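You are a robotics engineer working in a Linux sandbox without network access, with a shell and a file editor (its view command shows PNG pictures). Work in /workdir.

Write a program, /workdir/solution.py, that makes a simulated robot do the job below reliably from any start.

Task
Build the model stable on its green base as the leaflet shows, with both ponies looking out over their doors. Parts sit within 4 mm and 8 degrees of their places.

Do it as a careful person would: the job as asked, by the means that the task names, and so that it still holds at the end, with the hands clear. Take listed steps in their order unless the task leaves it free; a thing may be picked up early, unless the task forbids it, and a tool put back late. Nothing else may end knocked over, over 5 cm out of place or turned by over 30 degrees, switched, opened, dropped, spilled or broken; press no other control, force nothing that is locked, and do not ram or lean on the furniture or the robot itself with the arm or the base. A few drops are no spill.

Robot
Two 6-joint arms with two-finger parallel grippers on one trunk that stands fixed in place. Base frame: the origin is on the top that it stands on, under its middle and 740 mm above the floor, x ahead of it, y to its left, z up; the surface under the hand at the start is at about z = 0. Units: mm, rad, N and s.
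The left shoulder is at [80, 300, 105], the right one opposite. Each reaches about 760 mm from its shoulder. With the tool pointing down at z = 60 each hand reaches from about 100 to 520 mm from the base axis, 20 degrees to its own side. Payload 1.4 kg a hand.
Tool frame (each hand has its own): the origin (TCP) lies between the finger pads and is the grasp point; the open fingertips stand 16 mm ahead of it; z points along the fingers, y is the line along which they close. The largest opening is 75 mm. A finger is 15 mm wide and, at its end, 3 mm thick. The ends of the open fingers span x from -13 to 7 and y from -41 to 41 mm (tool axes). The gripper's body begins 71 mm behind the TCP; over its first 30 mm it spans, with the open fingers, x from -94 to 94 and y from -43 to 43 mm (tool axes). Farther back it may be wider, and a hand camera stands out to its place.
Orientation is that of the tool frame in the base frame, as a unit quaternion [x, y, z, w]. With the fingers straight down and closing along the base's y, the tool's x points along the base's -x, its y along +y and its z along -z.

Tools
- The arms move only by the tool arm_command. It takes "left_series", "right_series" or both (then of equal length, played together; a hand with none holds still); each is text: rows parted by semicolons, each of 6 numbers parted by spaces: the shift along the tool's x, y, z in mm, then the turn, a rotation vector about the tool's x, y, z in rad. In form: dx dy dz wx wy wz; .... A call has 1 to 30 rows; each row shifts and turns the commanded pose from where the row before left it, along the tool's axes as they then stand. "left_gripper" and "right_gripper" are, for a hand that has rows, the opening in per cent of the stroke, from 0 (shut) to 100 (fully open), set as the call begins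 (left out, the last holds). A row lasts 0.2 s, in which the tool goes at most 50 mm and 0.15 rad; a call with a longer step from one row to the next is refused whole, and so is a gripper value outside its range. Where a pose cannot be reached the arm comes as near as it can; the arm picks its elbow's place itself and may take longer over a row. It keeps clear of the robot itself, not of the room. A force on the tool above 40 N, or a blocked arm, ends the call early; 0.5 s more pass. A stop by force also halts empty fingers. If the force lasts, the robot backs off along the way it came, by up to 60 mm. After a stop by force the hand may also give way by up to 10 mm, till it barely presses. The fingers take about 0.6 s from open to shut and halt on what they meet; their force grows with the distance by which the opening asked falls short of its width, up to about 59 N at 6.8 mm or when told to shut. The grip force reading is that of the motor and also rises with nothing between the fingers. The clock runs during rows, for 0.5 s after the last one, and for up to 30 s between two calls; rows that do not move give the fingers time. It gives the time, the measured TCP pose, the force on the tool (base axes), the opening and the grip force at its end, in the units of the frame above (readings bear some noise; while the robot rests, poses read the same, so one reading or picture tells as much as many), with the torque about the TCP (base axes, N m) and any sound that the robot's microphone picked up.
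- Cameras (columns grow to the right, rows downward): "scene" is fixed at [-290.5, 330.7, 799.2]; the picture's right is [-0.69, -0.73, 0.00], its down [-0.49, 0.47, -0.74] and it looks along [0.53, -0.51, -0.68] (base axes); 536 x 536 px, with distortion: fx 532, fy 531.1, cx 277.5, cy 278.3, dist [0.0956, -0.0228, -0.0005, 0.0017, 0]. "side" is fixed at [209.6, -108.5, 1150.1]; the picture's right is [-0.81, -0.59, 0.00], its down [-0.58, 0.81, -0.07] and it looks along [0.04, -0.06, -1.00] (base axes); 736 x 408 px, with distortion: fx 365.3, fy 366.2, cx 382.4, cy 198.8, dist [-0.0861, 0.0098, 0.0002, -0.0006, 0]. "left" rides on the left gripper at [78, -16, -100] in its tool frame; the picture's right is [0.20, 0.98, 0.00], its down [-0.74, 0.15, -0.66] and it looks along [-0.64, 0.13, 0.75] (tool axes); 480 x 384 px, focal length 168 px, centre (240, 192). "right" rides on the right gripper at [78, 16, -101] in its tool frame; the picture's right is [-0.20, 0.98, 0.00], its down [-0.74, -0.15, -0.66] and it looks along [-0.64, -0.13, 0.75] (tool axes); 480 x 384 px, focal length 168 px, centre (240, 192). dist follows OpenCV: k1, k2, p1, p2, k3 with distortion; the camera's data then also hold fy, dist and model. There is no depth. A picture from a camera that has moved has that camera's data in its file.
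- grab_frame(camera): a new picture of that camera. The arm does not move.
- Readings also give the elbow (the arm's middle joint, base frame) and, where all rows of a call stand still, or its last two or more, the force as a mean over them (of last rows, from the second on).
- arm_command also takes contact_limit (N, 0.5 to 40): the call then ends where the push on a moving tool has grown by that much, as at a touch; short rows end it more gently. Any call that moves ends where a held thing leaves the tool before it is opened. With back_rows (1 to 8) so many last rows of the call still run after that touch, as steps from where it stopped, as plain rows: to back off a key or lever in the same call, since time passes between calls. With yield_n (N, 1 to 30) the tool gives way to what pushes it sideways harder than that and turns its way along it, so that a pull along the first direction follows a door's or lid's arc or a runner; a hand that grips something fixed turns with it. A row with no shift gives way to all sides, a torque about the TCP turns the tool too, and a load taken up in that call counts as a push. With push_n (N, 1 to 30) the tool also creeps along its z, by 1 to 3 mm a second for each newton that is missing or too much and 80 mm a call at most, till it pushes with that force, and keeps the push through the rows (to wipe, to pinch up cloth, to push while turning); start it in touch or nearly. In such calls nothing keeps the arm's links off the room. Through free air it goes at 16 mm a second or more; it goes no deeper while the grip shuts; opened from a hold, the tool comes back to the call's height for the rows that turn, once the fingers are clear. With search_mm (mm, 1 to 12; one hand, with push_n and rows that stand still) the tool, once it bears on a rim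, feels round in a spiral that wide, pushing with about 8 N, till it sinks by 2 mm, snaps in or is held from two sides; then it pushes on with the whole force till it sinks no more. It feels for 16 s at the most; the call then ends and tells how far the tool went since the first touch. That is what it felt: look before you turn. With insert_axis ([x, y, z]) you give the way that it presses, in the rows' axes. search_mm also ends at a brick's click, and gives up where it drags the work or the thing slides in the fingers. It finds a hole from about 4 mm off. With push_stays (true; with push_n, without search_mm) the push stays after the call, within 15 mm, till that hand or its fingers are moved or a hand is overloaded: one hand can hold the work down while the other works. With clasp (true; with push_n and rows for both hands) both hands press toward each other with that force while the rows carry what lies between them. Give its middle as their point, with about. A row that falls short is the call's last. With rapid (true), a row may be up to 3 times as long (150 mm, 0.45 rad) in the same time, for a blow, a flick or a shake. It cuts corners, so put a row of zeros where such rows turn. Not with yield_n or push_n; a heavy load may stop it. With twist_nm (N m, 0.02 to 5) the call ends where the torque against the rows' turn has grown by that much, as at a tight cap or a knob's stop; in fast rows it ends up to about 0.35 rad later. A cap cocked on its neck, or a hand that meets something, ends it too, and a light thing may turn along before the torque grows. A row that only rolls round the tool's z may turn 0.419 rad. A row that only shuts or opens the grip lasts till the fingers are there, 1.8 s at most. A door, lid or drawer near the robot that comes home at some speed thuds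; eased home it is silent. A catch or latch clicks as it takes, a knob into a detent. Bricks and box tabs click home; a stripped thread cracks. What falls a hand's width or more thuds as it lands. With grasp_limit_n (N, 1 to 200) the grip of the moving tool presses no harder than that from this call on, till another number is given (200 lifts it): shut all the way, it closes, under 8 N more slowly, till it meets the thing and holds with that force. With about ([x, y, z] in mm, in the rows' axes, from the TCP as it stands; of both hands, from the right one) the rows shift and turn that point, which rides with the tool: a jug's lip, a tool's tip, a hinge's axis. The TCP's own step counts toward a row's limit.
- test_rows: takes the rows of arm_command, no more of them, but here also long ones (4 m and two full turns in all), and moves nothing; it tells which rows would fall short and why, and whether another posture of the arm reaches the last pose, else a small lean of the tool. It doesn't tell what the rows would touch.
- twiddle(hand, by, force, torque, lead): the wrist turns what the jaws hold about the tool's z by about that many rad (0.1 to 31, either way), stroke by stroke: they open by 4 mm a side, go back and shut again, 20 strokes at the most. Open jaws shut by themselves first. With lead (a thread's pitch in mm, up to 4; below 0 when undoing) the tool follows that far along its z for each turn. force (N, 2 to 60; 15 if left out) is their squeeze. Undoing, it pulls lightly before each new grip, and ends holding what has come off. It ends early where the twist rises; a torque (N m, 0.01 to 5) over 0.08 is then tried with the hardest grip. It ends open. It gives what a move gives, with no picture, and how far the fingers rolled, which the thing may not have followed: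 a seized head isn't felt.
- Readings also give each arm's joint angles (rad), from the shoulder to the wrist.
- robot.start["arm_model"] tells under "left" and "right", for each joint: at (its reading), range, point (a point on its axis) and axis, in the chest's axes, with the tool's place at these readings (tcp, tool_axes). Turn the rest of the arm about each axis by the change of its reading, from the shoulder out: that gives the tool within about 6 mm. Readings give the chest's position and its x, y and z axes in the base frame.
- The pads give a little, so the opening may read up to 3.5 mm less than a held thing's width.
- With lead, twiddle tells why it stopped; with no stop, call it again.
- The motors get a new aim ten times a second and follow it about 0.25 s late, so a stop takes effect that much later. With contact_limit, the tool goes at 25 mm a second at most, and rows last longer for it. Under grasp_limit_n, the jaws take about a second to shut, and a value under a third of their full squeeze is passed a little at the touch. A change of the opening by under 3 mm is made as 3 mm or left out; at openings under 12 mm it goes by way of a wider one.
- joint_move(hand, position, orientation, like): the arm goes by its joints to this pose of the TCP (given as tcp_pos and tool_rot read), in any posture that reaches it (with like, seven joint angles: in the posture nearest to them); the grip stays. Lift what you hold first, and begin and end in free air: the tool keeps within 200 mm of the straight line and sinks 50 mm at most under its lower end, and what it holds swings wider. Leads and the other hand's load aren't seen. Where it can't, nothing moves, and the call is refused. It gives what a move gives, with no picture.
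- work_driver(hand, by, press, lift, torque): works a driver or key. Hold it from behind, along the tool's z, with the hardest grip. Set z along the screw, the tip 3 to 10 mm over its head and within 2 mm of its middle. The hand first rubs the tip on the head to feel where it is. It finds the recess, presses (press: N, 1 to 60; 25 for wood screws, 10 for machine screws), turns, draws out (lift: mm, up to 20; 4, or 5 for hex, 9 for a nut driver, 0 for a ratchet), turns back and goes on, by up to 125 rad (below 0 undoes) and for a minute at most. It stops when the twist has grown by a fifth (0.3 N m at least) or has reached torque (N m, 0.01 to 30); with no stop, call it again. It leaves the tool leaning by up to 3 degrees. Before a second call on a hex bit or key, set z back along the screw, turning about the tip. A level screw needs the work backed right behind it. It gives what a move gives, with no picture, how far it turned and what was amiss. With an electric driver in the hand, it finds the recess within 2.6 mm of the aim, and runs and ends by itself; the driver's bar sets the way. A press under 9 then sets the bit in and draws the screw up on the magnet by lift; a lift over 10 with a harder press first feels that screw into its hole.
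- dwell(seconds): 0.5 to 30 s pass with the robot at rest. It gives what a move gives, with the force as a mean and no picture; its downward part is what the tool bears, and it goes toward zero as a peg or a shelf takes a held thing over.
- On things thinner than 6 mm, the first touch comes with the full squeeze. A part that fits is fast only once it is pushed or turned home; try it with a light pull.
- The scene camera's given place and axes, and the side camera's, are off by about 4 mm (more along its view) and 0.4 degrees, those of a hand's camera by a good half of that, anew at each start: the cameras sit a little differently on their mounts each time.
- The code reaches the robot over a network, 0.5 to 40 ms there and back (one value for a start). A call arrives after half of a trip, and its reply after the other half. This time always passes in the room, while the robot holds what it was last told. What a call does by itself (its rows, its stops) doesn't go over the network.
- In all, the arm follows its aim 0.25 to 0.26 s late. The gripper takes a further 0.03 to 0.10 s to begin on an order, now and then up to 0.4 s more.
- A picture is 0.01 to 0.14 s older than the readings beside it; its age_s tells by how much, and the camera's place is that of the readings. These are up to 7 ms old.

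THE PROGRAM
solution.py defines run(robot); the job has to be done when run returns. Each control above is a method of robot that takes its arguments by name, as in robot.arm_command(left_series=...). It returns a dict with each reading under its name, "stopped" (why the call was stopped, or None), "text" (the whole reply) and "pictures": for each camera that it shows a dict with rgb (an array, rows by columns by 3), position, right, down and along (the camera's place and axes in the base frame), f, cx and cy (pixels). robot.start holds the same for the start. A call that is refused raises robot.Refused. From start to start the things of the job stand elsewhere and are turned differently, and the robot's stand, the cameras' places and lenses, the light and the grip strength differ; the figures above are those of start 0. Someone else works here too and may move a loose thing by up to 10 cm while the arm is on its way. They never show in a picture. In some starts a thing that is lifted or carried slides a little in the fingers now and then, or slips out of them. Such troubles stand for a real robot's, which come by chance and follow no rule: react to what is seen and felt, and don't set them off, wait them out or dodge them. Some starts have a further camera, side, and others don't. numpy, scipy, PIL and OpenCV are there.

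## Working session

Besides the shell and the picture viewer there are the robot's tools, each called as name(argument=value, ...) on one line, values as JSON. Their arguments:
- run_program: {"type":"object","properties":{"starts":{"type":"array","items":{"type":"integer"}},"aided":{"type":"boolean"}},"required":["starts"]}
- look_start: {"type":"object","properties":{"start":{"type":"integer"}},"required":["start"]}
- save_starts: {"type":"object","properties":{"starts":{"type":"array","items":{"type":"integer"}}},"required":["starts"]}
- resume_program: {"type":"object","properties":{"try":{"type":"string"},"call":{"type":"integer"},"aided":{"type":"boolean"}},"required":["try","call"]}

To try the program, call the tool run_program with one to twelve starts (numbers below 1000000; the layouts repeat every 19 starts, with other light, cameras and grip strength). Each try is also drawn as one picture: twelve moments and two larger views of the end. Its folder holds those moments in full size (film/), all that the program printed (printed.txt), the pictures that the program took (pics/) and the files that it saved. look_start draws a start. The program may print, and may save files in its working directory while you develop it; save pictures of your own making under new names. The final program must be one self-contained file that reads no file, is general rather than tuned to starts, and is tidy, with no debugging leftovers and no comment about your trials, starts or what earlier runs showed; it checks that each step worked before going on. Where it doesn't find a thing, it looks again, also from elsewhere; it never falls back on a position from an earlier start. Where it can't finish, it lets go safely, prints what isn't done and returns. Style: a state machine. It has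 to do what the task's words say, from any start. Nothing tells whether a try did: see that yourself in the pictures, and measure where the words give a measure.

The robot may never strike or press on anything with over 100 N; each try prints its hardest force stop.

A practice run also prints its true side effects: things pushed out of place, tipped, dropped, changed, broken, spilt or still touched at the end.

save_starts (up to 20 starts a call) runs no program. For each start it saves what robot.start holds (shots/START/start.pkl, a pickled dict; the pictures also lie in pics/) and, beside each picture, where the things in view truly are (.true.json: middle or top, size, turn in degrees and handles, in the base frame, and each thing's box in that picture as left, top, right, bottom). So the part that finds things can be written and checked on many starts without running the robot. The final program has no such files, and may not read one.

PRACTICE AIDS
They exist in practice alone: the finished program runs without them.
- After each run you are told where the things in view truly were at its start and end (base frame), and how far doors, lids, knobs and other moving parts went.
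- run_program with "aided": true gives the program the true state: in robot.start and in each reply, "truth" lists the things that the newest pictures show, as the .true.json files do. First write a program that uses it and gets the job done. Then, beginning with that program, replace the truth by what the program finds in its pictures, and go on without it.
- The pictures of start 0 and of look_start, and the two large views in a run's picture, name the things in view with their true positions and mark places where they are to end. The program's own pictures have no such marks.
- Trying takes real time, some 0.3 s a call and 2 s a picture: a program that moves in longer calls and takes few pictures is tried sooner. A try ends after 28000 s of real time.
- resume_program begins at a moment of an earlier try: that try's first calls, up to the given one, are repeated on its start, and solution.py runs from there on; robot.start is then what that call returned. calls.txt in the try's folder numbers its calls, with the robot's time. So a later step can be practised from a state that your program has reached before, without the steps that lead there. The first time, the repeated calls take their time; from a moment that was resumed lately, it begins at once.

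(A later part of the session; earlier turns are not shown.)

```bash
cd /workdir && ls && wc -l src/*.py dev/*.py
```

```text
build.py
dev
pics
r
runs
shots
solution.py
src
start0
tmp
   166 src/10_math.py
   225 src/20_shapes.py
   394 src/30_vision.py
   151 src/35_finding.py
   191 src/40_space.py
   123 src/45_parts.py
   187 src/50_arm.py
   231 src/60_room.py
   161 src/70_plan.py
   263 src/80_handling.py
   153 src/90_job.py
    73 dev/ba.py
    67 dev/exp.py
    57 dev/fake.py
   125 dev/fit.py
    74 dev/h.py
    68 dev/k.py
  2265 dev/lib.py
    39 dev/off.py
    23 dev/truth.py
    73 dev/v.py
    92 dev/v0.py
    34 dev/x.py
  5235 total
```

```bash
cd /workdir && cat build.py && cat r && cat dev/fake.py
```

```text
import glob
parts=[open(f).read().strip('\n') for f in sorted(glob.glob('/workdir/src/[0-9]*.py'))]
open('/workdir/dev/lib.py','w').write('\n\n\n'.join(parts)+'\n')
#!/bin/bash
cd /workdir; rm -f tmp/m.png; PYTHONPATH=/workdir/dev:/workdir/tmp:$PYTHONPATH OPENBLAS_NUM_THREADS=1 python "$@"
# kinematic smoke test: perfect sight, joints with a dead band, no contact
import sys,os
os.environ.setdefault('OPENBLAS_NUM_THREADS','1')
sys.path.insert(0,'/workdir/dev')
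import h,lib,json,collections
from h import *
from off import fake
L=json.load(open('/workdir/tmp/layouts.json'))
class Refused(Exception): pass
class Fake:
    Refused=Refused
    def __init__(s,n):
        s.start={k:v for k,v in pickle.load(open('/workdir/shots/%d/start.pkl'%n,'rb')).items() if k!='pictures'}
        s.r=dict(s.start,stopped=None,text='');s.q={a:read_angles(s.r,a) for a in SIDES};s.T={a:read_pose(s.r,a) for a in SIDES};s.rng=np.random.default_rng(n);s.rows=0;s.pics=0;s.worst=[]
    def arm_command(s,**k):
        for a in SIDES:
            if a+'_series' not in k: continue
            op=s.r[a+'_opening'];text='';A=s.job.room.arms[a=='right'];mv=s.job.move
            if a+'_gripper' in k: op=k[a+'_gripper']*.75 or (s.width-1)
            sp=s.job.room.space(A,A.held);hand=A.balls(False)
            for row in k[a+'_series'].split(';'):
                d=np.array(row.split(),float);assert norm(d[:3])<=50 and norm(d[3:])<=.15;s.rows+=1
                s.T[a]=s.T[a]@twist(d);q=solve(SHOULDERS[a],s.T[a])
                if q is None: text='out of reach';continue
                band=.007+.002*s.rng.normal(size=6);e=q-s.q[a];s.q[a]=np.where(abs(e)>band,q-np.sign(e)*band,s.q[a])
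                g=sp.arm_gaps(A.tool,s.q[a],hand);nf=2*len(FINGER_BALLS)
                if g[nf:].min()<0 or (g[:nf].min()<(0 if op>s.width else -4) and s.width not in (57.6,7.6)): b=(g.argmin(),len(g));s.job.room.note('TOUCH',float(g[:nf].min()),float(g[nf:].min()),b)
            s.r=fake(s.r,a,s.q[a],op);T=forward(SHOULDERS[a],s.q[a]);s.r[a+'_tcp_pos']=T[:3,3];s.r[a+'_tool_rot']=Rotation.from_matrix(T[:3,:3]).as_quat();s.r['text']=text
        return s.r
    width=0
_m=Insertion.measure
def measure(s,label):
    m=np.array(_m(s,label))
    if label in('push','righted'): m[[0,1,3]]=0
    return m
Insertion.measure=measure
def go(n,verbose=False):
    rb=Fake(n);log=[]
    Room.note=lambda s,*a:log.append('%d %s'%(getattr(s,'calls',0),' '.join(map(fmt,a))))
    def shoot(R,arm,*a): rb.pics+=1;return Shot(arm,None,R.reply)
    def observe(R,shot): shot.fitted=True;shot.support={t:(100,100) for t in R.things}
    def find(R,t,shots): t.local=flat(*np.array(L[str(n)][t.name])*[1,1,DEG]);R.lost.discard(t);return True
    Room.shoot,Room.observe,Room.find=shoot,observe,find;h.dump=Room.track=Room.tell_head_from_tail=lambda *a:0
    if not hasattr(lib,'_take'): lib._take=lib.take
    def take(arm,thing,grip,*a): rb.width=grip.width;return lib._take(arm,thing,grip,*a)
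    lib.take=take
    for name,f in getattr(h,'FAKE',{}).items(): setattr(lib,name,f)
    job=rb.job=Job(rb);state=job.survey;t0=time.time()
    try:
        while state: state=job.step(state) if hasattr(job,'step') else state()
    except Exception:
        import traceback;log.append('CRASH '+' '.join(traceback.format_exc()[-330:].replace('^','').replace('~','').split()))
    open('/workdir/tmp/fake%d.txt'%n,'w').write('\n'.join(log))
    bad=[l for l in log if any(w in l for w in ('CRASH','TOUCH','STOP','TROUBLE','ASIDE'))]
    print(n,'placed',placed(job),'calls',job.room.calls,'pics',rb.pics,'rows',rb.rows,'retries',sum('RETRY' in l for l in log),'%.0fs'%(time.time()-t0),len(bad),bad[:2],bad[-1] if len(bad)>2 else '',flush=True)
if __name__=='__main__':
    for n in ([n for n in range(19) if n!=15] if sys.argv[1]=='all' else map(int,sys.argv[1].split(','))): go(n)
```

```bash
cd /workdir && cat src/10_math.py src/20_shapes.py
```

```text
"""Builds the model stable as its leaflet shows.

Lengths are in mm and angles in rad. Poses are 4 x 4 matrices, in the robot's base frame unless said otherwise.
"""
import contextlib
import functools
import itertools

import cv2
import numpy as np
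from scipy.linalg import expm
from scipy.spatial import ConvexHull
from scipy.spatial.transform import Rotation

DEG = np.pi / 180
UP = np.array([0.0, 0.0, 1.0])
norm = np.linalg.norm


# ---------------------------------------------------------------- poses

def pose(R=np.eye(3), p=(0, 0, 0)):
    T = np.eye(4)
    T[:3, :3], T[:3, 3] = R, p
    return T


def shift(x=0.0, y=0.0, z=0.0):
    return pose(p=(x, y, z))


def rot_x(a):
    c, s = np.cos(a), np.sin(a)
    return np.array([[1, 0, 0, 0], [0, c, -s, 0], [0, s, c, 0], [0, 0, 0, 1]])


def rot_y(a):
    c, s = np.cos(a), np.sin(a)
    return np.array([[c, 0, s, 0], [0, 1, 0, 0], [-s, 0, c, 0], [0, 0, 0, 1]])


def rot_z(a):
    c, s = np.cos(a), np.sin(a)
    return np.array([[c, -s, 0, 0], [s, c, 0, 0], [0, 0, 1, 0], [0, 0, 0, 1]])


def flat(x, y, yaw, z=0.0):
    """An upright pose."""
    return shift(x, y, z) @ rot_z(yaw)


def span(a, b):
    """The upright pose midway between two points, with its x from a to b."""
    x, y, z = (a + b) / 2
    return flat(x, y, np.arctan2(b[1] - a[1], b[0] - a[0]), z)


def twist(d):
    """The pose for a shift d[:3] and a rotation vector d[3:]."""
    return pose(cv2.Rodrigues(np.array(d[3:], float))[0], d[:3])


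def untwist(T):
    return np.r_[T[:3, 3], Rotation.from_matrix(T[:3, :3]).as_rotvec()]


def inverse(T):
    return pose(T[:3, :3].T, -T[:3, :3].T @ T[:3, 3])


def apply(T, points):
    return np.asarray(points, float) @ T[:3, :3].T + T[:3, 3]


def about(point, T):
    """The motion T, carried out about a point instead of the origin."""
    return pose(p=point) @ T @ pose(p=-np.asarray(point, float))


def skew(v):
    return np.array([[0, -v[2], v[1]], [v[2], 0, -v[0]], [-v[1], v[0], 0]])


def adjoint(T):
    """Turns a small twist in the frame T into the same motion in the outer frame."""
    A = np.zeros((6, 6))
    A[:3, :3] = A[3:, 3:] = T[:3, :3]
    A[:3, 3:] = skew(T[:3, 3]) @ T[:3, :3]
    return A


def heading(T):
    return np.arctan2(T[1, 0] - T[0, 1], T[0, 0] + T[1, 1])


def lean(T):
    return np.arccos(np.clip(T[2, 2], -1, 1))


def wrap(a):
    return (a + np.pi) % (2 * np.pi) - np.pi


def apart(A, B):
    """The distance and the angle between two poses."""
    cosine = (np.sum(A[:3, :3] * B[:3, :3]) - 1) / 2
    return norm(A[:3, 3] - B[:3, 3]), np.arccos(np.clip(cosine, -1, 1))


def line(A, B, mm=10.0, rad=0.05):
    """Poses along the straight way from A to B, without A."""
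    turn, way = untwist(inverse(A) @ B)[3:], B[:3, 3] - A[:3, 3]
    count = max(1, int(np.ceil(max(norm(way) / mm, norm(turn) / rad))))
    return [pose(p=way * k / count) @ A @ twist(np.r_[0, 0, 0, turn * k / count]) for k in range(1, count + 1)]


# ---------------------------------------------------------------- the arms' kinematics

SIDES = {"left": 1.0, "right": -1.0}
UPPER_ARM, FOREARM, WRIST, TOOL = 264.0, np.array([-60.0, 0.0, 245.0]), 74.0, np.array([44.0, 0.0, 166.3])
JOINT_AXES = (2, 1, 1, 1, 0, 2)
JOINT_LOW = np.array([-2.5, -1.5359, 0.45, -1.5359, -1.5359, -2.0595])
JOINT_HIGH = np.array([2.5, 2.0595, 3.054, 1.5359, 1.5359, 2.0595])
SHOULDERS = {side: np.array([60.0, 300.0 * sign, 105.0]) for side, sign in SIDES.items()}


def links(shoulder, q):
    """The frames of the six joints and that of the tool."""
    steps = (pose(p=shoulder) @ rot_z(q[0]), shift(20) @ rot_y(q[1]), shift(z=UPPER_ARM) @ rot_y(q[2]),
             pose(p=FOREARM) @ rot_y(q[3]), shift(z=WRIST) @ rot_x(q[4]), rot_z(q[5]), pose(p=TOOL))
    return list(itertools.accumulate(steps, np.matmul))


def forward(shoulder, q):
    return links(shoulder, q)[-1]


def solve(shoulder, T, margin=0.0):
    """The joint angles for a pose of the tool, or None if they are not that far within their limits."""
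    wrist = T[:3, 3] - T[:3, :3] @ TOOL - shoulder
    yaw = np.arctan2(wrist[1], wrist[0])
    M = rot_z(-yaw) @ T
    pitch = np.arctan2(M[0, 2], M[2, 2]) % (2 * np.pi)
    r, z = np.hypot(wrist[0], wrist[1]) - 20 - WRIST * np.sin(pitch), wrist[2] - WRIST * np.cos(pitch)
    forearm = np.hypot(FOREARM[0], FOREARM[2])
    cosine = (r * r + z * z - UPPER_ARM ** 2 - forearm ** 2) / (2 * UPPER_ARM * forearm)
    if abs(cosine) > 1:
        return None
    bend = np.arccos(cosine)
    upper = np.arctan2(r, z) - np.arctan2(forearm * np.sin(bend), UPPER_ARM + forearm * cosine)
    elbow = bend + np.arctan2(-FOREARM[0], FOREARM[2])
    q = np.array([yaw, upper, elbow, pitch - upper - elbow, -np.arcsin(np.clip(M[1, 2], -1, 1)),
                  np.arctan2(M[1, 0], M[1, 1])])
    return q if slack(q) >= margin else None


def slack(q):
    """How far the nearest joint is from its limit."""
    return min((q - JOINT_LOW).min(), (JOINT_HIGH - q).min())


def joint_motions(shoulder, q):
    """The tool's twist in the base frame for a turn of each joint (6 x 6)."""
    frames = np.array(links(shoulder, q)[:6])
    axes = frames[np.arange(6), :3, JOINT_AXES]
    return np.vstack([np.cross(frames[:, :3, 3], axes).T, axes.T])
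# ---------------------------------------------------------------- shapes

PAINTS = {
    "table": (202, 163, 112), "rack": (195, 165, 120), "rack side": (150, 118, 76), "hole": (70, 50, 25),
    "grass": (112, 152, 92), "grass side": (62, 80, 46), "socket": (50, 68, 42), "straw": (182, 160, 88),
    "white": (170, 168, 164), "white top": (228, 228, 226), "groove": (76, 75, 73),
    "red": (118, 45, 40), "red top": (190, 78, 80), "tan": (120, 94, 58), "tan top": (235, 208, 155),
    "green": (42, 68, 46), "green top": (76, 120, 94), "bars": (55, 50, 48), "slate": (88, 94, 106),
    "water": (105, 165, 220), "zinc": (195, 197, 203), "zinc side": (80, 72, 60), "gold": (150, 110, 25),
    "finger": (56, 56, 57), "paper": (205, 203, 195), "brown coat": (105, 52, 28), "grey coat": (170, 167, 162),
    "unknown": (128, 128, 128),
}
PAINT = {name: index for index, name in enumerate(PAINTS)}
ROUGH = PAINT["brown coat"]  # From this paint on, faces are too inexact to have edges that count.


class Shape:
    """Painted faces (a corner and two sides, turning left when seen from outside), edges, and boxes that fill it."""

    def __init__(self):
        self.faces, self.three, self.paints, self.edges, self.solids = [], [], [], [], []
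        self.corners = self.telling = None

    def face(self, corner, u, v, paint, three=False):
        self.faces.append(np.array([corner, u, v], float))
        self.three.append(three)
        self.paints.append(PAINT[paint])

    def outline(self, points):
        self.edges += [np.array([a, b], float) for a, b in zip(points, np.roll(points, -1, 0))]

    def polygon(self, points, paint):
        points = np.array(points, float)
        for b, c in zip(points[1:], points[2:]):
            self.face(points[0], b - points[0], c - points[0], paint, three=True)
        self.outline(points)

    def patch(self, corner, u, v, paint):
        self.face(corner, u, v, paint)
        self.outline(np.array(corner) + np.array([np.zeros(3), u, np.add(u, v), v]))

    def box(self, low, high, paint, top=None, holes=(), solid=True):
        """A box; each hole in its top is (x, y, length, width, depth, the walls' paint, the floor's)."""
        low, size = np.array(low, float), np.subtract(high, low)
        sides = np.diag(size)
        for k in range(3):
            u, v = sides[(k + 1) % 3], sides[(k + 2) % 3]
            self.patch(low, v, u, paint)
            if k < 2:
                self.patch(low + sides[k], u, v, paint)
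        self.pierced_top(low, high, top or paint, holes)
        if solid:
            self.solid(low, high)
        return self

    def pierced_top(self, low, high, paint, holes):
        spans = [(x - dx / 2, x + dx / 2, y - dy / 2, y + dy / 2) for x, y, dx, dy, *_ in holes]
        for y0, y1 in itertools.pairwise(sorted({low[1], high[1], *(y for span in spans for y in span[2:])})):
            cuts = sorted(x for span in spans if span[2] < (y0 + y1) / 2 < span[3] for x in span[:2])
            for x0, x1 in np.reshape([low[0], *cuts, high[0]], (-1, 2)):
                self.face((x0, y0, high[2]), (x1 - x0, 0, 0), (0, y1 - y0, 0), paint)
        for (x0, x1, y0, y1), (*_, depth, wall, floor) in zip(spans, holes):
            rim = np.array([(x0, y0, high[2]), (x1, y0, high[2]), (x1, y1, high[2]), (x0, y1, high[2])])
            for a, b in zip(rim, np.roll(rim, -1, 0)):
                self.patch(a, b - a, -depth * UP, wall)
            self.face(rim[0] - depth * UP, rim[1] - rim[0], rim[3] - rim[0], floor)

    def hull(self, points, paint):
        """The convex hull of some points."""
        points = np.array(points, float)
        hull = ConvexHull(points)
        for corners, plane in zip(points[hull.simplices], hull.equations):
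            outward = np.cross(corners[1] - corners[0], corners[2] - corners[0]) @ plane[:3] > 0
            self.polygon(corners if outward else corners[::-1], paint)
        return self

    def solid(self, low, high, T=np.eye(4)):
        self.solids.append((T @ pose(p=np.add(low, high) / 2), np.subtract(high, low) / 2))
        return self

    def dots(self, count, random):
        """Random points of its telling paints: places, normals as long as the area that each stands for, paints."""
        normals = np.cross(self.faces[:, 1], self.faces[:, 2]) * (1 - self.three[:, None] / 2)
        areas = norm(normals, axis=1)
        areas *= (normals[:, 2] > -0.9 * areas) & np.isin(self.paints, self.telling)
        face = random.choice(len(areas), count, p=areas / areas.sum())
        parts = random.random((count, 2))
        parts = np.where((self.three[face] * parts.sum(1) > 1)[:, None], 1 - parts, parts)
        places = self.faces[face, 0] + np.einsum("nk,nkj->nj", parts, self.faces[face, 1:])
        return places, normals[face] / areas[face, None] * areas.sum() / count, self.paints[face]

    def done(self, *telling):
        """Ends the description; the telling paints are those by which the shape is sought."""
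        self.telling = [PAINT[paint] for paint in telling]
        self.faces, self.paints = np.array(self.faces), np.array(self.paints)
        self.three = np.array(self.three, np.float32)
        unique = {tuple(sorted(map(tuple, np.round(edge, 4)))): edge for edge in self.edges}
        self.edges = np.array(list(unique.values()))
        self.corners = np.array(list(itertools.product(*zip(self.edges.min((0, 1)), self.edges.max((0, 1))))))
        return self


# The kit. Each part's origin is the middle of its underside; the stable's front is the base's -y.
BASE_TOP, SOCKET_DEPTH, RECESS_DEPTH, RACK_TOP, RACK_FLOOR = 16.0, 11.0, 4.3, 19.5, 5.0
POST_HEIGHT, PANEL_HALF, WALL_HEIGHT, DOOR_HEIGHT = 117.0, 50.5, 100.0, 56.0
SOCKETS = [(x, y) for y in (80, -30) for x in (-110, 0, 110)]
STALLS, TROUGH_PLACE = [(-55, 25), (55, 25)], (55, -72)
POST_HOLES, VANE_HOLE = [48.0 * (k - 2.5) for k in range(6)], 163.2
PANEL_SLOTS = [39.0 * (3 - k) for k in range(7)]
CUPOLA_HALF, CUPOLA_TOP = 13.0, 72.0


def base_shape():
    holes = [(x, y, 18.8, 18.8, SOCKET_DEPTH, "socket", "socket") for x, y in SOCKETS]
    holes += [(x, y, 29.4, 59.4, RECESS_DEPTH, "socket", "grass") for x, y in STALLS]
    holes += [(*TROUGH_PLACE, 51.4, 23.4, RECESS_DEPTH, "socket", "grass")]
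    return Shape().box((-130, -97, 0), (130, 97, BASE_TOP), "grass side", "grass", holes).done("grass")


def post_rack_shape():
    depth = RACK_TOP - RACK_FLOOR
    holes = [(x, 0, 20.4, 20.4, depth, "hole", "hole") for x in POST_HOLES] + [(VANE_HOLE, 0, 7.4, 7.4, depth, "hole", "hole")]
    return Shape().box((-139, -24, 0), (177, 24, RACK_TOP), "rack side", "rack", holes).done("rack", "rack side")


def panel_rack_shape():
    holes = [(0, y, 104.5, 7.2, RACK_TOP - RACK_FLOOR, "hole", "hole") for y in PANEL_SLOTS]
    return Shape().box((-58.1, -135.4, 0), (58.1, 135.4, RACK_TOP), "rack side", "rack", holes).done()


def post_shape():
    shape = Shape().box((-9, -9, 0), (9, 9, SOCKET_DEPTH), "white", solid=False)
    shape.box((-4.1, -4.1, SOCKET_DEPTH), (4.1, 4.1, POST_HEIGHT), "groove", "white top", solid=False)
    for x, y in itertools.product((-9, 2.85), repeat=2):
        shape.box((x, y, SOCKET_DEPTH), (x + 6.15, y + 6.15, POST_HEIGHT), "white", "white top", solid=False)
    return shape.solid((-9, -9, 0), (9, 9, POST_HEIGHT)).done("white")


def panel_shape(paint, height, prints, *telling):
    """A panel with prints (half width, bottom, top, paint) on both faces, each over the one before."""
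    shape = Shape().box((-PANEL_HALF, -2.5, 0), (PANEL_HALF, 2.5, height), paint, paint + " top")
    for layer, (half, bottom, top, colour) in enumerate(prints, 1):
        for sign in (1, -1):
            shape.patch((-half * sign, -(2.5 + 0.01 * layer) * sign, bottom), (2 * half * sign, 0, 0),
                        (top - bottom) * UP, colour)
    return shape.done(*telling)


def roof_shape():
    shape, half, wide, eave, ridge, slab = Shape(), 130.0, 78.0, 10.5, 47.0, 2.6
    for sign in (1, -1):
        slope, along = np.array([0, -wide * sign, eave - ridge]), (2 * half * sign, 0, 0)
        shape.patch((-half * sign, 0, ridge), slope, along, "slate")
        shape.patch((-half * sign, -wide * sign, eave), -slab * UP, along, "slate")
        shape.patch((half * sign, 0, ridge), slope, -slab * UP, "slate")
        shape.patch((half * sign, 0, ridge), -slab * UP, slope * [1, -1, 1], "slate")
        shape.polygon([(126.7 * sign, -76 * sign, 8), (126.7 * sign, 76 * sign, 8), (126.7 * sign, 0, 44)], "red")
        shape.solid((-half, -86, -10), (half, 0, 0),
                    rot_z(np.pi * (sign < 0)) @ shift(z=ridge) @ rot_x(np.arctan2(ridge - eave, wide)))
    shape.box((-127, -72, 0), (127, 72, 8), "white")
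    return shape.box((-CUPOLA_HALF, -CUPOLA_HALF, 38), (CUPOLA_HALF, CUPOLA_HALF, CUPOLA_TOP), "white", "white top",
                     [(0, 0, 7, 7, 14, "groove", "groove")]).done("slate")


def trough_shape():
    shape = Shape().box((-25, -11, 0), (25, 11, 20), "zinc side", "zinc")
    shape.patch((-22.8, -8.8, 20.01), (45.6, 0, 0), (0, 17.6, 0), "water")
    return shape.done("water")


def wall_shape():
    return panel_shape("red", WALL_HEIGHT, [(50.4, 95.2, 99.9, "white"), (17.2, 53, 82.5, "white"),
                                            (14.5, 55.5, 80, "unknown")], "red", "red top")


def divider_shape():
    return panel_shape("tan", WALL_HEIGHT, [(42.5, 59.2, 92.5, "bars")])


def door_shape():
    return panel_shape("green", DOOR_HEIGHT, [(44, 0, 55, "white"), (38, 5, 50, "unknown")], "green top")


def leaflet_shape():
    """A card that leans back on its stand; its origin is the middle of its lower edge."""
    shape, slope = Shape(), np.array([151.0, 0, 262.0])
    shape.patch((0, 212.4, 0), (0, -424.8, 0), 0.4 * slope, "paper")
    shape.patch((0, 212.4, 0) + 0.4 * slope, (0, -424.8, 0), 0.6 * slope, "unknown")
    return shape.solid((0, -213, 0), (90, 213, 303), rot_y(np.arctan2(slope[0], slope[2]))).done("paper")


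def pony_shape(coat):
    shape = Shape().box((-29, -14, 0), (29, 14, 6.2), "straw")
    for points in ([(-25, 6, 38), (-25, 6, 53), (-16, 9, 37), (-16, 9, 55), (22, 7, 37), (22, 7, 54)],
                   [(10, 4, 52), (24, 4, 45), (25, 2, 76), (33, 3, 66)], [(29, 3, 77), (31, 3, 65), (47, 2, 62)]):
        shape.hull(points + [(x, -y, z) for x, y, z in points], coat)
    shape.box((-36, -1.5, 24), (-25, 1.5, 55), "unknown").solid((-24, -9, 6), (23, 9, 56))
    return shape.solid((12, -4, 56), (38, 4, 79)).solid((38, -3.5, 58), (47, 3.5, 70)).done(coat, "straw")


def vane_shape():
    """A round stem under an arrow that points along x, with a horse on it."""
    ring = np.array([(np.cos(a), np.sin(a)) for a in np.arange(12) * np.pi / 6])
    shape = Shape().hull([(x, y, z) for x, y in 3 * ring for z in (0, 44.5)], "gold")
    shape.hull([(x, y, 46 + z) for y, z in 1.7 * ring[::2] for x in (-18, 15.5)], "gold")
    shape.hull([(15.5, y, 46 + z) for y, z in 4.5 * ring[::2]] + [(23, 0, 46)], "gold")
    shape.box((-15, -3, 49), (9, 3, 67), "unknown", solid=False).box((4, -1.5, 67), (16, 1.5, 75), "unknown", solid=False)
    return shape.solid((-3, -3, 0), (3, 3, 44)).solid((-18, -3, 44), (16, 3, 75)).solid((15, -4, 42), (23, 4, 50)).done("gold")


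# Cuts through a finger: z, x of the camera's side, x of the back, y of the inner face and of the outer.
FINGER = np.array([(16, 4.8, -4.3, 0, 3), (3, 5.4, -17.5, 0, 5), (-11.5, 5.4, -29.5, 0.7, 7.5),
                   (-44.8, 5.7, -60.4, 2.9, 21.3), (-52.3, 5.7, -74, 2.9, 24.3)])


def finger_shape(sign):
    cuts = [np.array([(front, inner, z), (front, outer, z), (back, min(outer, 8), z), (back, inner, z)])[::sign]
            * (1, sign, 1) for z, front, back, inner, outer in FINGER]
    shape = Shape()
    shape.polygon(cuts[0], "finger")
    for a, b in itertools.pairwise(cuts):
        for k in range(4):
            shape.polygon([a[k - 1], b[k - 1], b[k]], "finger")
            shape.polygon([a[k - 1], b[k], a[k]], "finger")
    return shape.box((-90, min(0, 27 * sign), -70), (8, max(0, 27 * sign), -52.3), "unknown").done()
```

```bash
cd /workdir && cat src/30_vision.py
```

```text
# ---------------------------------------------------------------- pictures

class View:
    """One picture with its lens."""

    def __init__(self, picture):
        self.rgb = picture["rgb"].astype(np.float32)
        self.focal = picture["f"]
        self.centre = np.array([picture["cx"], picture["cy"]]) - 0.5
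        self.size = np.array(self.rgb.shape[1::-1])

    def project(self, points):
        return points[..., :2] / points[..., 2:] * self.focal + self.centre

    def rays(self, pixels):
        return np.concatenate([(pixels - self.centre) / self.focal, np.ones(pixels.shape[:-1] + (1,))], -1)

    def inside(self, pixels, border=3):
        return np.all((pixels > border) & (pixels < self.size - 1 - border), -1)

    def colours(self, pixels):
        grid = pixels.reshape(len(pixels), -1, 2).astype(np.float32)
        found = cv2.remap(self.rgb, grid, None, cv2.INTER_LINEAR, borderMode=cv2.BORDER_REPLICATE)
        return found.reshape(pixels.shape[:-1] + (3,))


def tone(rgb):
    """A colour as two chroma values and a log brightness, so that shade and exposure matter little."""
    red, green, blue = np.moveaxis(rgb + 8, -1, 0)
    total = red + green + blue
    return np.stack([4 * (red - blue) / total, 4 * (2 * green - red - blue) / total, 0.8 * np.log(total)], -1)


TONES = tone(np.array(list(PAINTS.values()), float))


class Render:
    """What a view would show of some shapes, each given with its pose in the camera's frame."""
    NEAR = 20.0

    def __init__(self, view, items):
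        self.view, self.items, self.parts = view, items, []
        for index, (shape, T) in enumerate(items):
            faces = shape.faces @ T[:3, :3].T
            faces[:, 0] += T[:3, 3]
            corners = apply(T, shape.corners)
            front = np.linalg.det(faces) < -1e-3
            if corners[:, 2].max() < self.NEAR or not front.any():
                continue
            outline = view.project(corners) if corners[:, 2].min() > 1 else np.array([[-1e9, -1e9], [1e9, 1e9]])
            planes = np.linalg.inv(faces[front].transpose(0, 2, 1)).astype(np.float32)
            self.parts.append((index, outline.min(0), outline.max(0), planes, shape.three[front], shape.paints[front]))

    def cast(self, pixels):
        """The item, paint and plane (as n with n . p = 1) that is seen at each pixel; item -1 is none."""
        rays = self.view.rays(pixels).astype(np.float32)
        nearness, planes = np.zeros(len(rays)), np.zeros((len(rays), 3))
        items, paints = np.full(len(rays), -1), np.full(len(rays), PAINT["unknown"])
        for index, low, high, faces, three, paint in self.parts:
            chosen = np.nonzero(np.all((pixels >= low) & (pixels <= high), 1))[0]
            w, a, b = (rays[chosen] @ faces[:, k].T for k in range(3))
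            w[(a < 0) | (b < 0) | (a + b * three > w) | (b > w)] = 0
            face, w = w.argmax(1), w.max(1)
            nearer = w > nearness[chosen]
            chosen, face = chosen[nearer], face[nearer]
            nearness[chosen], planes[chosen] = w[nearer], faces[face, 0]
            items[chosen], paints[chosen] = index, paint[face]
        return items, paints, planes

    def edge_points(self, wanted, spacing):
        """Evenly spaced points on the edges of these items: place, normal in the picture, item."""
        ends = np.concatenate([apply(self.items[k][1], self.items[k][0].edges) for k in wanted])
        item = np.repeat(wanted, [len(self.items[k][0].edges) for k in wanted])
        keep = ends[:, :, 2].max(1) > self.NEAR + 1
        ends, item = ends[keep], item[keep]
        way = ends[:, 1] - ends[:, 0]
        cut = np.maximum(self.NEAR - ends[:, :, 2], 0) / np.maximum(abs(way[:, 2:]), 1e-9)
        a, b = ends[:, 0] + cut[:, :1] * way, ends[:, 1] - cut[:, 1:] * way
        along = self.view.project(b) - self.view.project(a)
        length = norm(along, axis=1)
        count = np.where(length > 2.5, np.clip((length - 2) // spacing, 1, 300), 0).astype(int)
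        edge = np.repeat(np.arange(len(a)), count)
        rank = np.arange(len(edge)) - np.repeat(np.cumsum(count) - count, count)
        a, b, length = a[edge], b[edge], length[edge]
        part = (1 + (length - 2) * (rank + 0.5) / count[edge]) / length
        part = part * a[:, 2] / (part * a[:, 2] + (1 - part) * b[:, 2])
        normals = along[edge][:, ::-1] * [-1, 1] / length[:, None]
        return a + part[:, None] * (b - a), normals, item[edge]

    def edges(self, wanted, spacing=3.0, any_background=False):
        """The points of these items' edges at which two different paints are seen to meet."""
        found = self.edge_points(wanted, spacing)
        keep = self.view.inside(self.view.project(found[0]))
        points, normals, item = (values[keep] for values in found)
        pixels = self.view.project(points)
        sides = [self.cast(pixels + step * normals) for step in (-0.3, 0.3)]
        depth = np.array([np.sum(planes * points, 1) - 1 for _, _, planes in sides])
        own = np.array([items == item for items, _, _ in sides])
        paints = np.array([paint for _, paint, _ in sides])
        distinct = norm(TONES[paints[1]] - TONES[paints[0]], axis=1) > 0.3
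        keep = (own & (abs(depth) < 2e-4)).any(0) & (depth < 1e-3).all(0)
        if any_background:
            keep &= (distinct | (paints >= ROUGH).any(0)) & ((paints < ROUGH) | ~own).all(0)
        else:
            keep &= distinct & (paints < ROUGH).all(0)
            for step in (-2.5, 2.5):
                keep[keep] = self.cast(pixels[keep] + step * normals[keep])[1] < ROUGH
        return Edges(self.view, *(values[keep] for values in (points, normals, paints.T, item)))


class Edges:
    """Points at which a picture should show an edge, and the search for these edges."""
    STEP = 0.5

    def __init__(self, view, points, normals, paints, item):
        self.view, self.points, self.normals, self.paints, self.item = view, points, normals, paints, item
        self.offsets = self.profiles = self.strength = None

    def slopes(self):
        """How far each point moves along its normal in the picture for a twist in the camera's frame."""
        depth = self.points[:, 2:]
        inward = -np.sum(self.normals * self.points[:, :2], 1, keepdims=True) / depth
        gradient = np.hstack([self.normals, inward]) * self.view.focal / depth
        return np.hstack([gradient, np.cross(self.points, gradient)])

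    def scan(self, reach):
        """Reads the picture across each edge; strength is 1 where the colour changes as much as expected."""
        steps = np.arange(-reach - 2.5, reach + 2.6, self.STEP)
        across = self.view.project(self.points)[:, None] + steps[:, None] * self.normals[:, None]
        sideways = (self.normals[:, ::-1] * [1, -1])[:, None]
        self.profiles = sum(self.view.colours(across + k * sideways) for k in (-1, 0, 1)) / 3
        tones = tone(self.profiles)
        contrast = TONES[self.paints[:, 1]] - TONES[self.paints[:, 0]]
        expected = contrast / np.sum(contrast ** 2, 1, keepdims=True)
        self.strength = np.einsum("nsk,nk->ns", tones[:, 7:-3] - tones[:, 3:-7], expected)
        self.offsets = steps[5:-5]

    def locate(self, expected, reach):
        """The offset and strength of the best edge near each expected offset."""
        away = (self.offsets - expected[:, None]) / reach
        best = (np.minimum(self.strength, 1) + 0.1 * self.strength - 0.3 * away ** 2 - 9 * (abs(away) > 1)).argmax(1)
        rows, middle, around = np.arange(len(best))[:, None], best[:, None] + 5, np.arange(-4, 5)
        light = (self.profiles[rows, middle + np.arange(-5, 6)] / 255) ** 2.2
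        rise = np.einsum("nsk,nk->ns", light[:, 2:] - light[:, :-2], light[:, 8] - light[:, 2])
        rise = np.maximum(rise - 0.5 * rise[:, 2:-2].max(1, keepdims=True), 0) + 1e-9
        return self.offsets[best] + self.STEP * (rise @ around) / rise.sum(1), self.strength[rows[:, 0], best]


def match_outline(view, shape, seen, others, root, random):
    """Seeks a shape near a pose in the camera's frame, even where it has moved far in the picture. The columns of root
    are its likely twists in its own frame. Tells the best twist and how much more of the outline shows after it."""
    tones = tone(view.rgb)

    def shown(edges, own, twists, blur):
        """How well each edge point shows, with the right paints on its sides, after each of these twists."""
        moved = own @ Rotation.from_rotvec(twists[:, 3:]).as_matrix().transpose(0, 2, 1) + twists[:, None, :3]
        pixels = view.project(apply(seen, moved))
        sides = np.array([cv2.remap(tones, (pixels + step * edges.normals).astype(np.float32), None, cv2.INTER_LINEAR,
                                    borderMode=cv2.BORDER_REPLICATE) for step in (-blur, blur)])
        paints = edges.paints.T[:, None]
        miss = np.sum(((sides - TONES[paints]) * (0.7, 0.7, 0.4)) ** 2, -1) * (paints < ROUGH)
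        return np.tanh(norm(sides[1] - sides[0], axis=2) / (0.4 * blur)) / np.prod(1 + miss, 0)

    def climb(best, widths):
        T = seen @ twist(root @ best)
        edges = Render(view, [(shape, T)] + others).edges([0], 1.5, any_background=True)
        if len(edges.item) < 20:
            return best, 0.0
        own, best = apply(inverse(T), edges.points), best[None]
        weights = (0.3 + norm(edges.slopes() @ adjoint(T) @ root, axis=1)) ** 0.7
        for width in widths:
            steps = width * random.normal(size=(400, root.shape[1])) * random.random((400, 1))
            tries = np.vstack([best, best[random.integers(len(best), size=400)] + steps])
            scores = shown(edges, own, tries @ root.T, 0.8 + 0.6 * width) @ weights / weights.sum()
            scores -= 0.002 * np.sum(tries ** 2, 1)
            best = tries[np.argsort(-scores)[:10]]
        return best[0], scores.max()

    best = start = np.zeros(root.shape[1])
    for widths in ((2.5, 1.5, 0.8, 0.4, 0.2), (0.8, 0.4, 0.2, 0.1), (0.1, 0.05)):
        best, score = climb(best, widths)
    return root @ best, score - climb(start, (0.1, 0.05))[1]


# ---------------------------------------------------------------- what is known of the room

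class Frame:
    """A frame whose pose in its parent's is estimated, with a shape if it is a thing."""
    size = 6

    def __init__(self, name, parent, local, shape=None):
        self.name, self.parent, self.local, self.shape = name, parent, local, shape
        self.slot = None

    @property
    def world(self):
        return self.local if self.parent is None else self.parent.world @ self.local

    def chain(self):
        return [self] + ([] if self.parent is None else self.parent.chain())

    def motions(self):
        """Its twist in the base frame for each of its errors, which are twists in its parent's frame."""
        return np.eye(6) if self.parent is None else adjoint(self.parent.world)

    def root(self, spread):
        """The errors that go with standard deviations along its own axes."""
        return adjoint(self.local) * spread

    def correct(self, change):
        self.local = expm(np.block([[skew(change[3:]), change[:3, None]], [np.zeros(4)]])) @ self.local


class Tool(Frame):
    """A hand's true frame. Its joints read wrong by a constant, a sag and some play, and its shoulder is a little off."""
    size = 21
    PLAY = np.array([2.5, 2.0, 2.5, 2.5, 5.0, 3.0]) * 1e-3
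    SPREAD = np.r_[3, 3, 3, 0.008, 0.008, 0.008, 0.045, 0.02, 0.045, np.full(6, 0.005), PLAY]
    # The constant errors turn a hand that points down in mid-reach, but hardly shift its fingertips.
    SHIFTS = np.hstack([np.eye(3), -joint_motions((-338, 0, -20), (0, 0.44, 1.29, 1.42, 0, 0))[:3], np.zeros((3, 12))])

    def __init__(self, side):
        super().__init__(side + " hand", None, np.eye(4))
        self.side, self.errors, self.angles = side, np.zeros(self.size), np.zeros(6)

    @property
    def shoulder(self):
        return SHOULDERS[self.side] + self.SHIFTS @ self.errors

    def gains(self, angles):
        """How the errors add to the joint angles in this posture."""
        motions = joint_motions(self.shoulder, angles)
        weight = apply(forward(self.shoulder, angles), (-40, 0, -110))
        levers = -(motions[2] + motions[3] * weight[1] - motions[4] * weight[0]) / [1, 300, 300, 150, 150, 150]
        return np.hstack([np.zeros((6, 3)), np.eye(6), np.diag(levers), np.eye(6)])

    def true_angles(self, angles):
        return angles + self.gains(angles) @ self.errors

    def read_angles(self, true):
        return true - self.gains(true) @ self.errors

    def set_angles(self, angles):
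        self.angles = angles
        self.local = forward(self.shoulder, self.true_angles(angles))

    def motions(self):
        motions = joint_motions(self.shoulder, self.true_angles(self.angles)) @ self.gains(self.angles)
        motions[:3] += self.SHIFTS
        return motions

    def root(self, spread):
        return np.diag(spread)

    def correct(self, change):
        self.errors = self.errors + change
        self.set_angles(self.angles)


class Estimate:
    """A Kalman filter over all frames, fed with the edges that pictures show."""
    PIXEL_NOISE = 0.8

    def __init__(self):
        self.frames, self.covariance = [], np.zeros((0, 0))
        self.random = np.random.default_rng(0)

    def add(self, frame, spread):
        start = len(self.covariance)
        frame.slot = slice(start, start + frame.size)
        self.frames.append(frame)
        self.covariance = np.pad(self.covariance, (0, frame.size))
        self.loosen(frame, spread)
        return frame

    def loosen(self, frame, spread, own_axes=True):
        self.widen(frame, frame.root(spread) if own_axes else np.diag(spread))

    def widen(self, frame, root):
        self.covariance[frame.slot, frame.slot] += root @ root.T

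    def put(self, frame, parent, local, spread, own_axes=True):
        """Forgets what was known of a frame and gives it a new parent and pose."""
        frame.parent, frame.local = parent, local
        self.covariance[frame.slot], self.covariance[:, frame.slot] = 0, 0
        self.loosen(frame, spread, own_axes)

    def remember(self):
        return self.covariance.copy(), [{**vars(frame)} for frame in self.frames]

    def recall(self, memory):
        self.covariance = memory[0].copy()
        for frame, state in zip(self.frames, memory[1]):
            vars(frame).update(state)

    def joints_read(self, tool, angles):
        """The play of a joint is drawn anew as far as the arm has moved."""
        moved = abs(angles - tool.angles)
        kept = np.where(moved > 5e-4, 0.8, 0.98) * np.exp(-norm(moved) / 0.3)
        play = slice(tool.slot.stop - 6, tool.slot.stop)
        self.covariance[play] *= kept[:, None]
        self.covariance[:, play] *= kept
        self.covariance[play, play] += np.diag(tool.PLAY ** 2 * (1 - kept ** 2))
        tool.errors = tool.errors * np.r_[np.ones(tool.size - 6), kept]
        tool.set_angles(angles)

    def motions(self, frame, seen_from):
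        """The twist of a frame in the frame seen_from, for each of the filter's states."""
        result = np.zeros((6, len(self.covariance)))
        for sign, chain in ((1, frame.chain()), (-1, seen_from.chain())):
            for link in chain:
                result[:, link.slot] += sign * link.motions()
        return adjoint(inverse(seen_from.world)) @ result

    def spread(self, frame, seen_from):
        """The standard deviations of a frame's pose against another, along its own axes."""
        motions = self.motions(seen_from, frame)
        return np.sqrt(np.maximum(np.diag(motions @ self.covariance @ motions.T), 0))

    def correct(self, change):
        for frame in self.frames:
            if change[frame.slot].any():
                frame.correct(change[frame.slot])

    def observe(self, view, camera, things, others):
        """Fits the things to a picture; others only hide them. Tells how much of each thing's outline was found."""
        values, vectors = np.linalg.eigh(self.covariance)
        root = vectors[:, values > 1e-12] * np.sqrt(values[values > 1e-12])
        state, information = np.zeros(root.shape[1]), np.eye(root.shape[1])
        for turn in range(3):
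            edges = self.expected_edges(view, camera, things, others)
            if len(edges.item) < 5:
                break
            effect = self.effect(edges, camera, things) @ root
            reach = np.clip(np.ceil(3 * np.percentile(norm(effect, axis=1), 80)), 3, 24) if turn == 0 else 5 - turn
            edges.scan(reach + 2)
            step = self.search(edges, effect) if turn == 0 else np.zeros(len(state))
            step, information = self.refine(edges, effect, state, step, (4.0, 2.5, 2.0)[turn])
            self.correct(root @ step)
            state += step
        self.covariance = root @ np.linalg.solve(information, root.T)
        return self.support(view, camera, things, others)

    @staticmethod
    def expected_edges(view, camera, things, others):
        back = inverse(camera.world)
        render = Render(view, [(thing.shape, back @ thing.world) for thing in things + others])
        return render.edges(list(range(len(things))))

    def effect(self, edges, camera, things):
        """How far each edge point moves in the picture for each of the filter's states."""
        slopes, effect = edges.slopes(), np.zeros((len(edges.item), len(self.covariance)))
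        for k in np.unique(edges.item):
            effect[edges.item == k] = slopes[edges.item == k] @ self.motions(things[k], camera)
        return effect

    def search(self, edges, effect):
        """Tries many likely states at once and narrows in on the one that meets the most edges."""
        values, vectors = np.linalg.eigh(effect.T @ effect)
        vectors = vectors[:, values > 100][:, -14:]
        shifts = (effect @ vectors / edges.STEP).astype(np.float32)
        gain = np.clip(edges.strength, 0, 0.8).astype(np.float32)
        rows, middle = np.arange(len(gain)) * gain.shape[1], gain.shape[1] // 2
        best = np.zeros((1, vectors.shape[1]))
        for width in (1.2, 0.6, 0.4, 0.25, 0.15, 0.1, 0.05):
            moved = self.random.normal(size=(400, best.shape[1])) * (self.random.random((400, best.shape[1])) < 0.6)
            tries = np.vstack([best, best[self.random.integers(len(best), size=400)] + width * moved])
            blur = 0.5 + 0.3 * width * np.median(norm(shifts, axis=1))
            smooth = cv2.GaussianBlur(gain, (2 * int(2 * blur) + 1, 1), blur).ravel()
            where = np.clip(tries.astype(np.float32) @ shifts.T + (middle + 0.5), 0, 2 * middle).astype(np.int32)
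            score = 0.5 * smooth[rows + where].sum(1) - 0.5 * np.sum(tries ** 2, 1)
            best = tries[np.argsort(-score)[:8]]
        return vectors @ best[0]

    def refine(self, edges, effect, state, step, reach):
        """Robust least squares on the edges' offsets."""
        for width in (reach / 2, reach / 4, 0.45):
            offsets, strength = edges.locate(effect @ step, reach)
            for _ in range(2):
                miss = (offsets - effect @ step) / width
                weights = np.clip(4 * strength - 0.6, 0, 1) / (1 + miss ** 2) ** 1.5 / self.PIXEL_NOISE ** 2
                information = effect.T @ (weights[:, None] * effect) + np.eye(len(state))
                step = np.linalg.solve(information, effect.T @ (weights * offsets) - state)
        return step, information

    def support(self, view, camera, things, others):
        """For each thing, how many edge points should show and how many of them do."""
        edges = self.expected_edges(view, camera, things, others)
        found = np.zeros(len(edges.item), bool)
        if len(found):
            edges.scan(2)
            offsets, strength = edges.locate(np.zeros(len(found)), 1.5)
            found = (abs(offsets) < 1.0) & (strength > 0.25)
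        return {thing: (np.sum(edges.item == k), np.sum(found[edges.item == k])) for k, thing in enumerate(things)}
```

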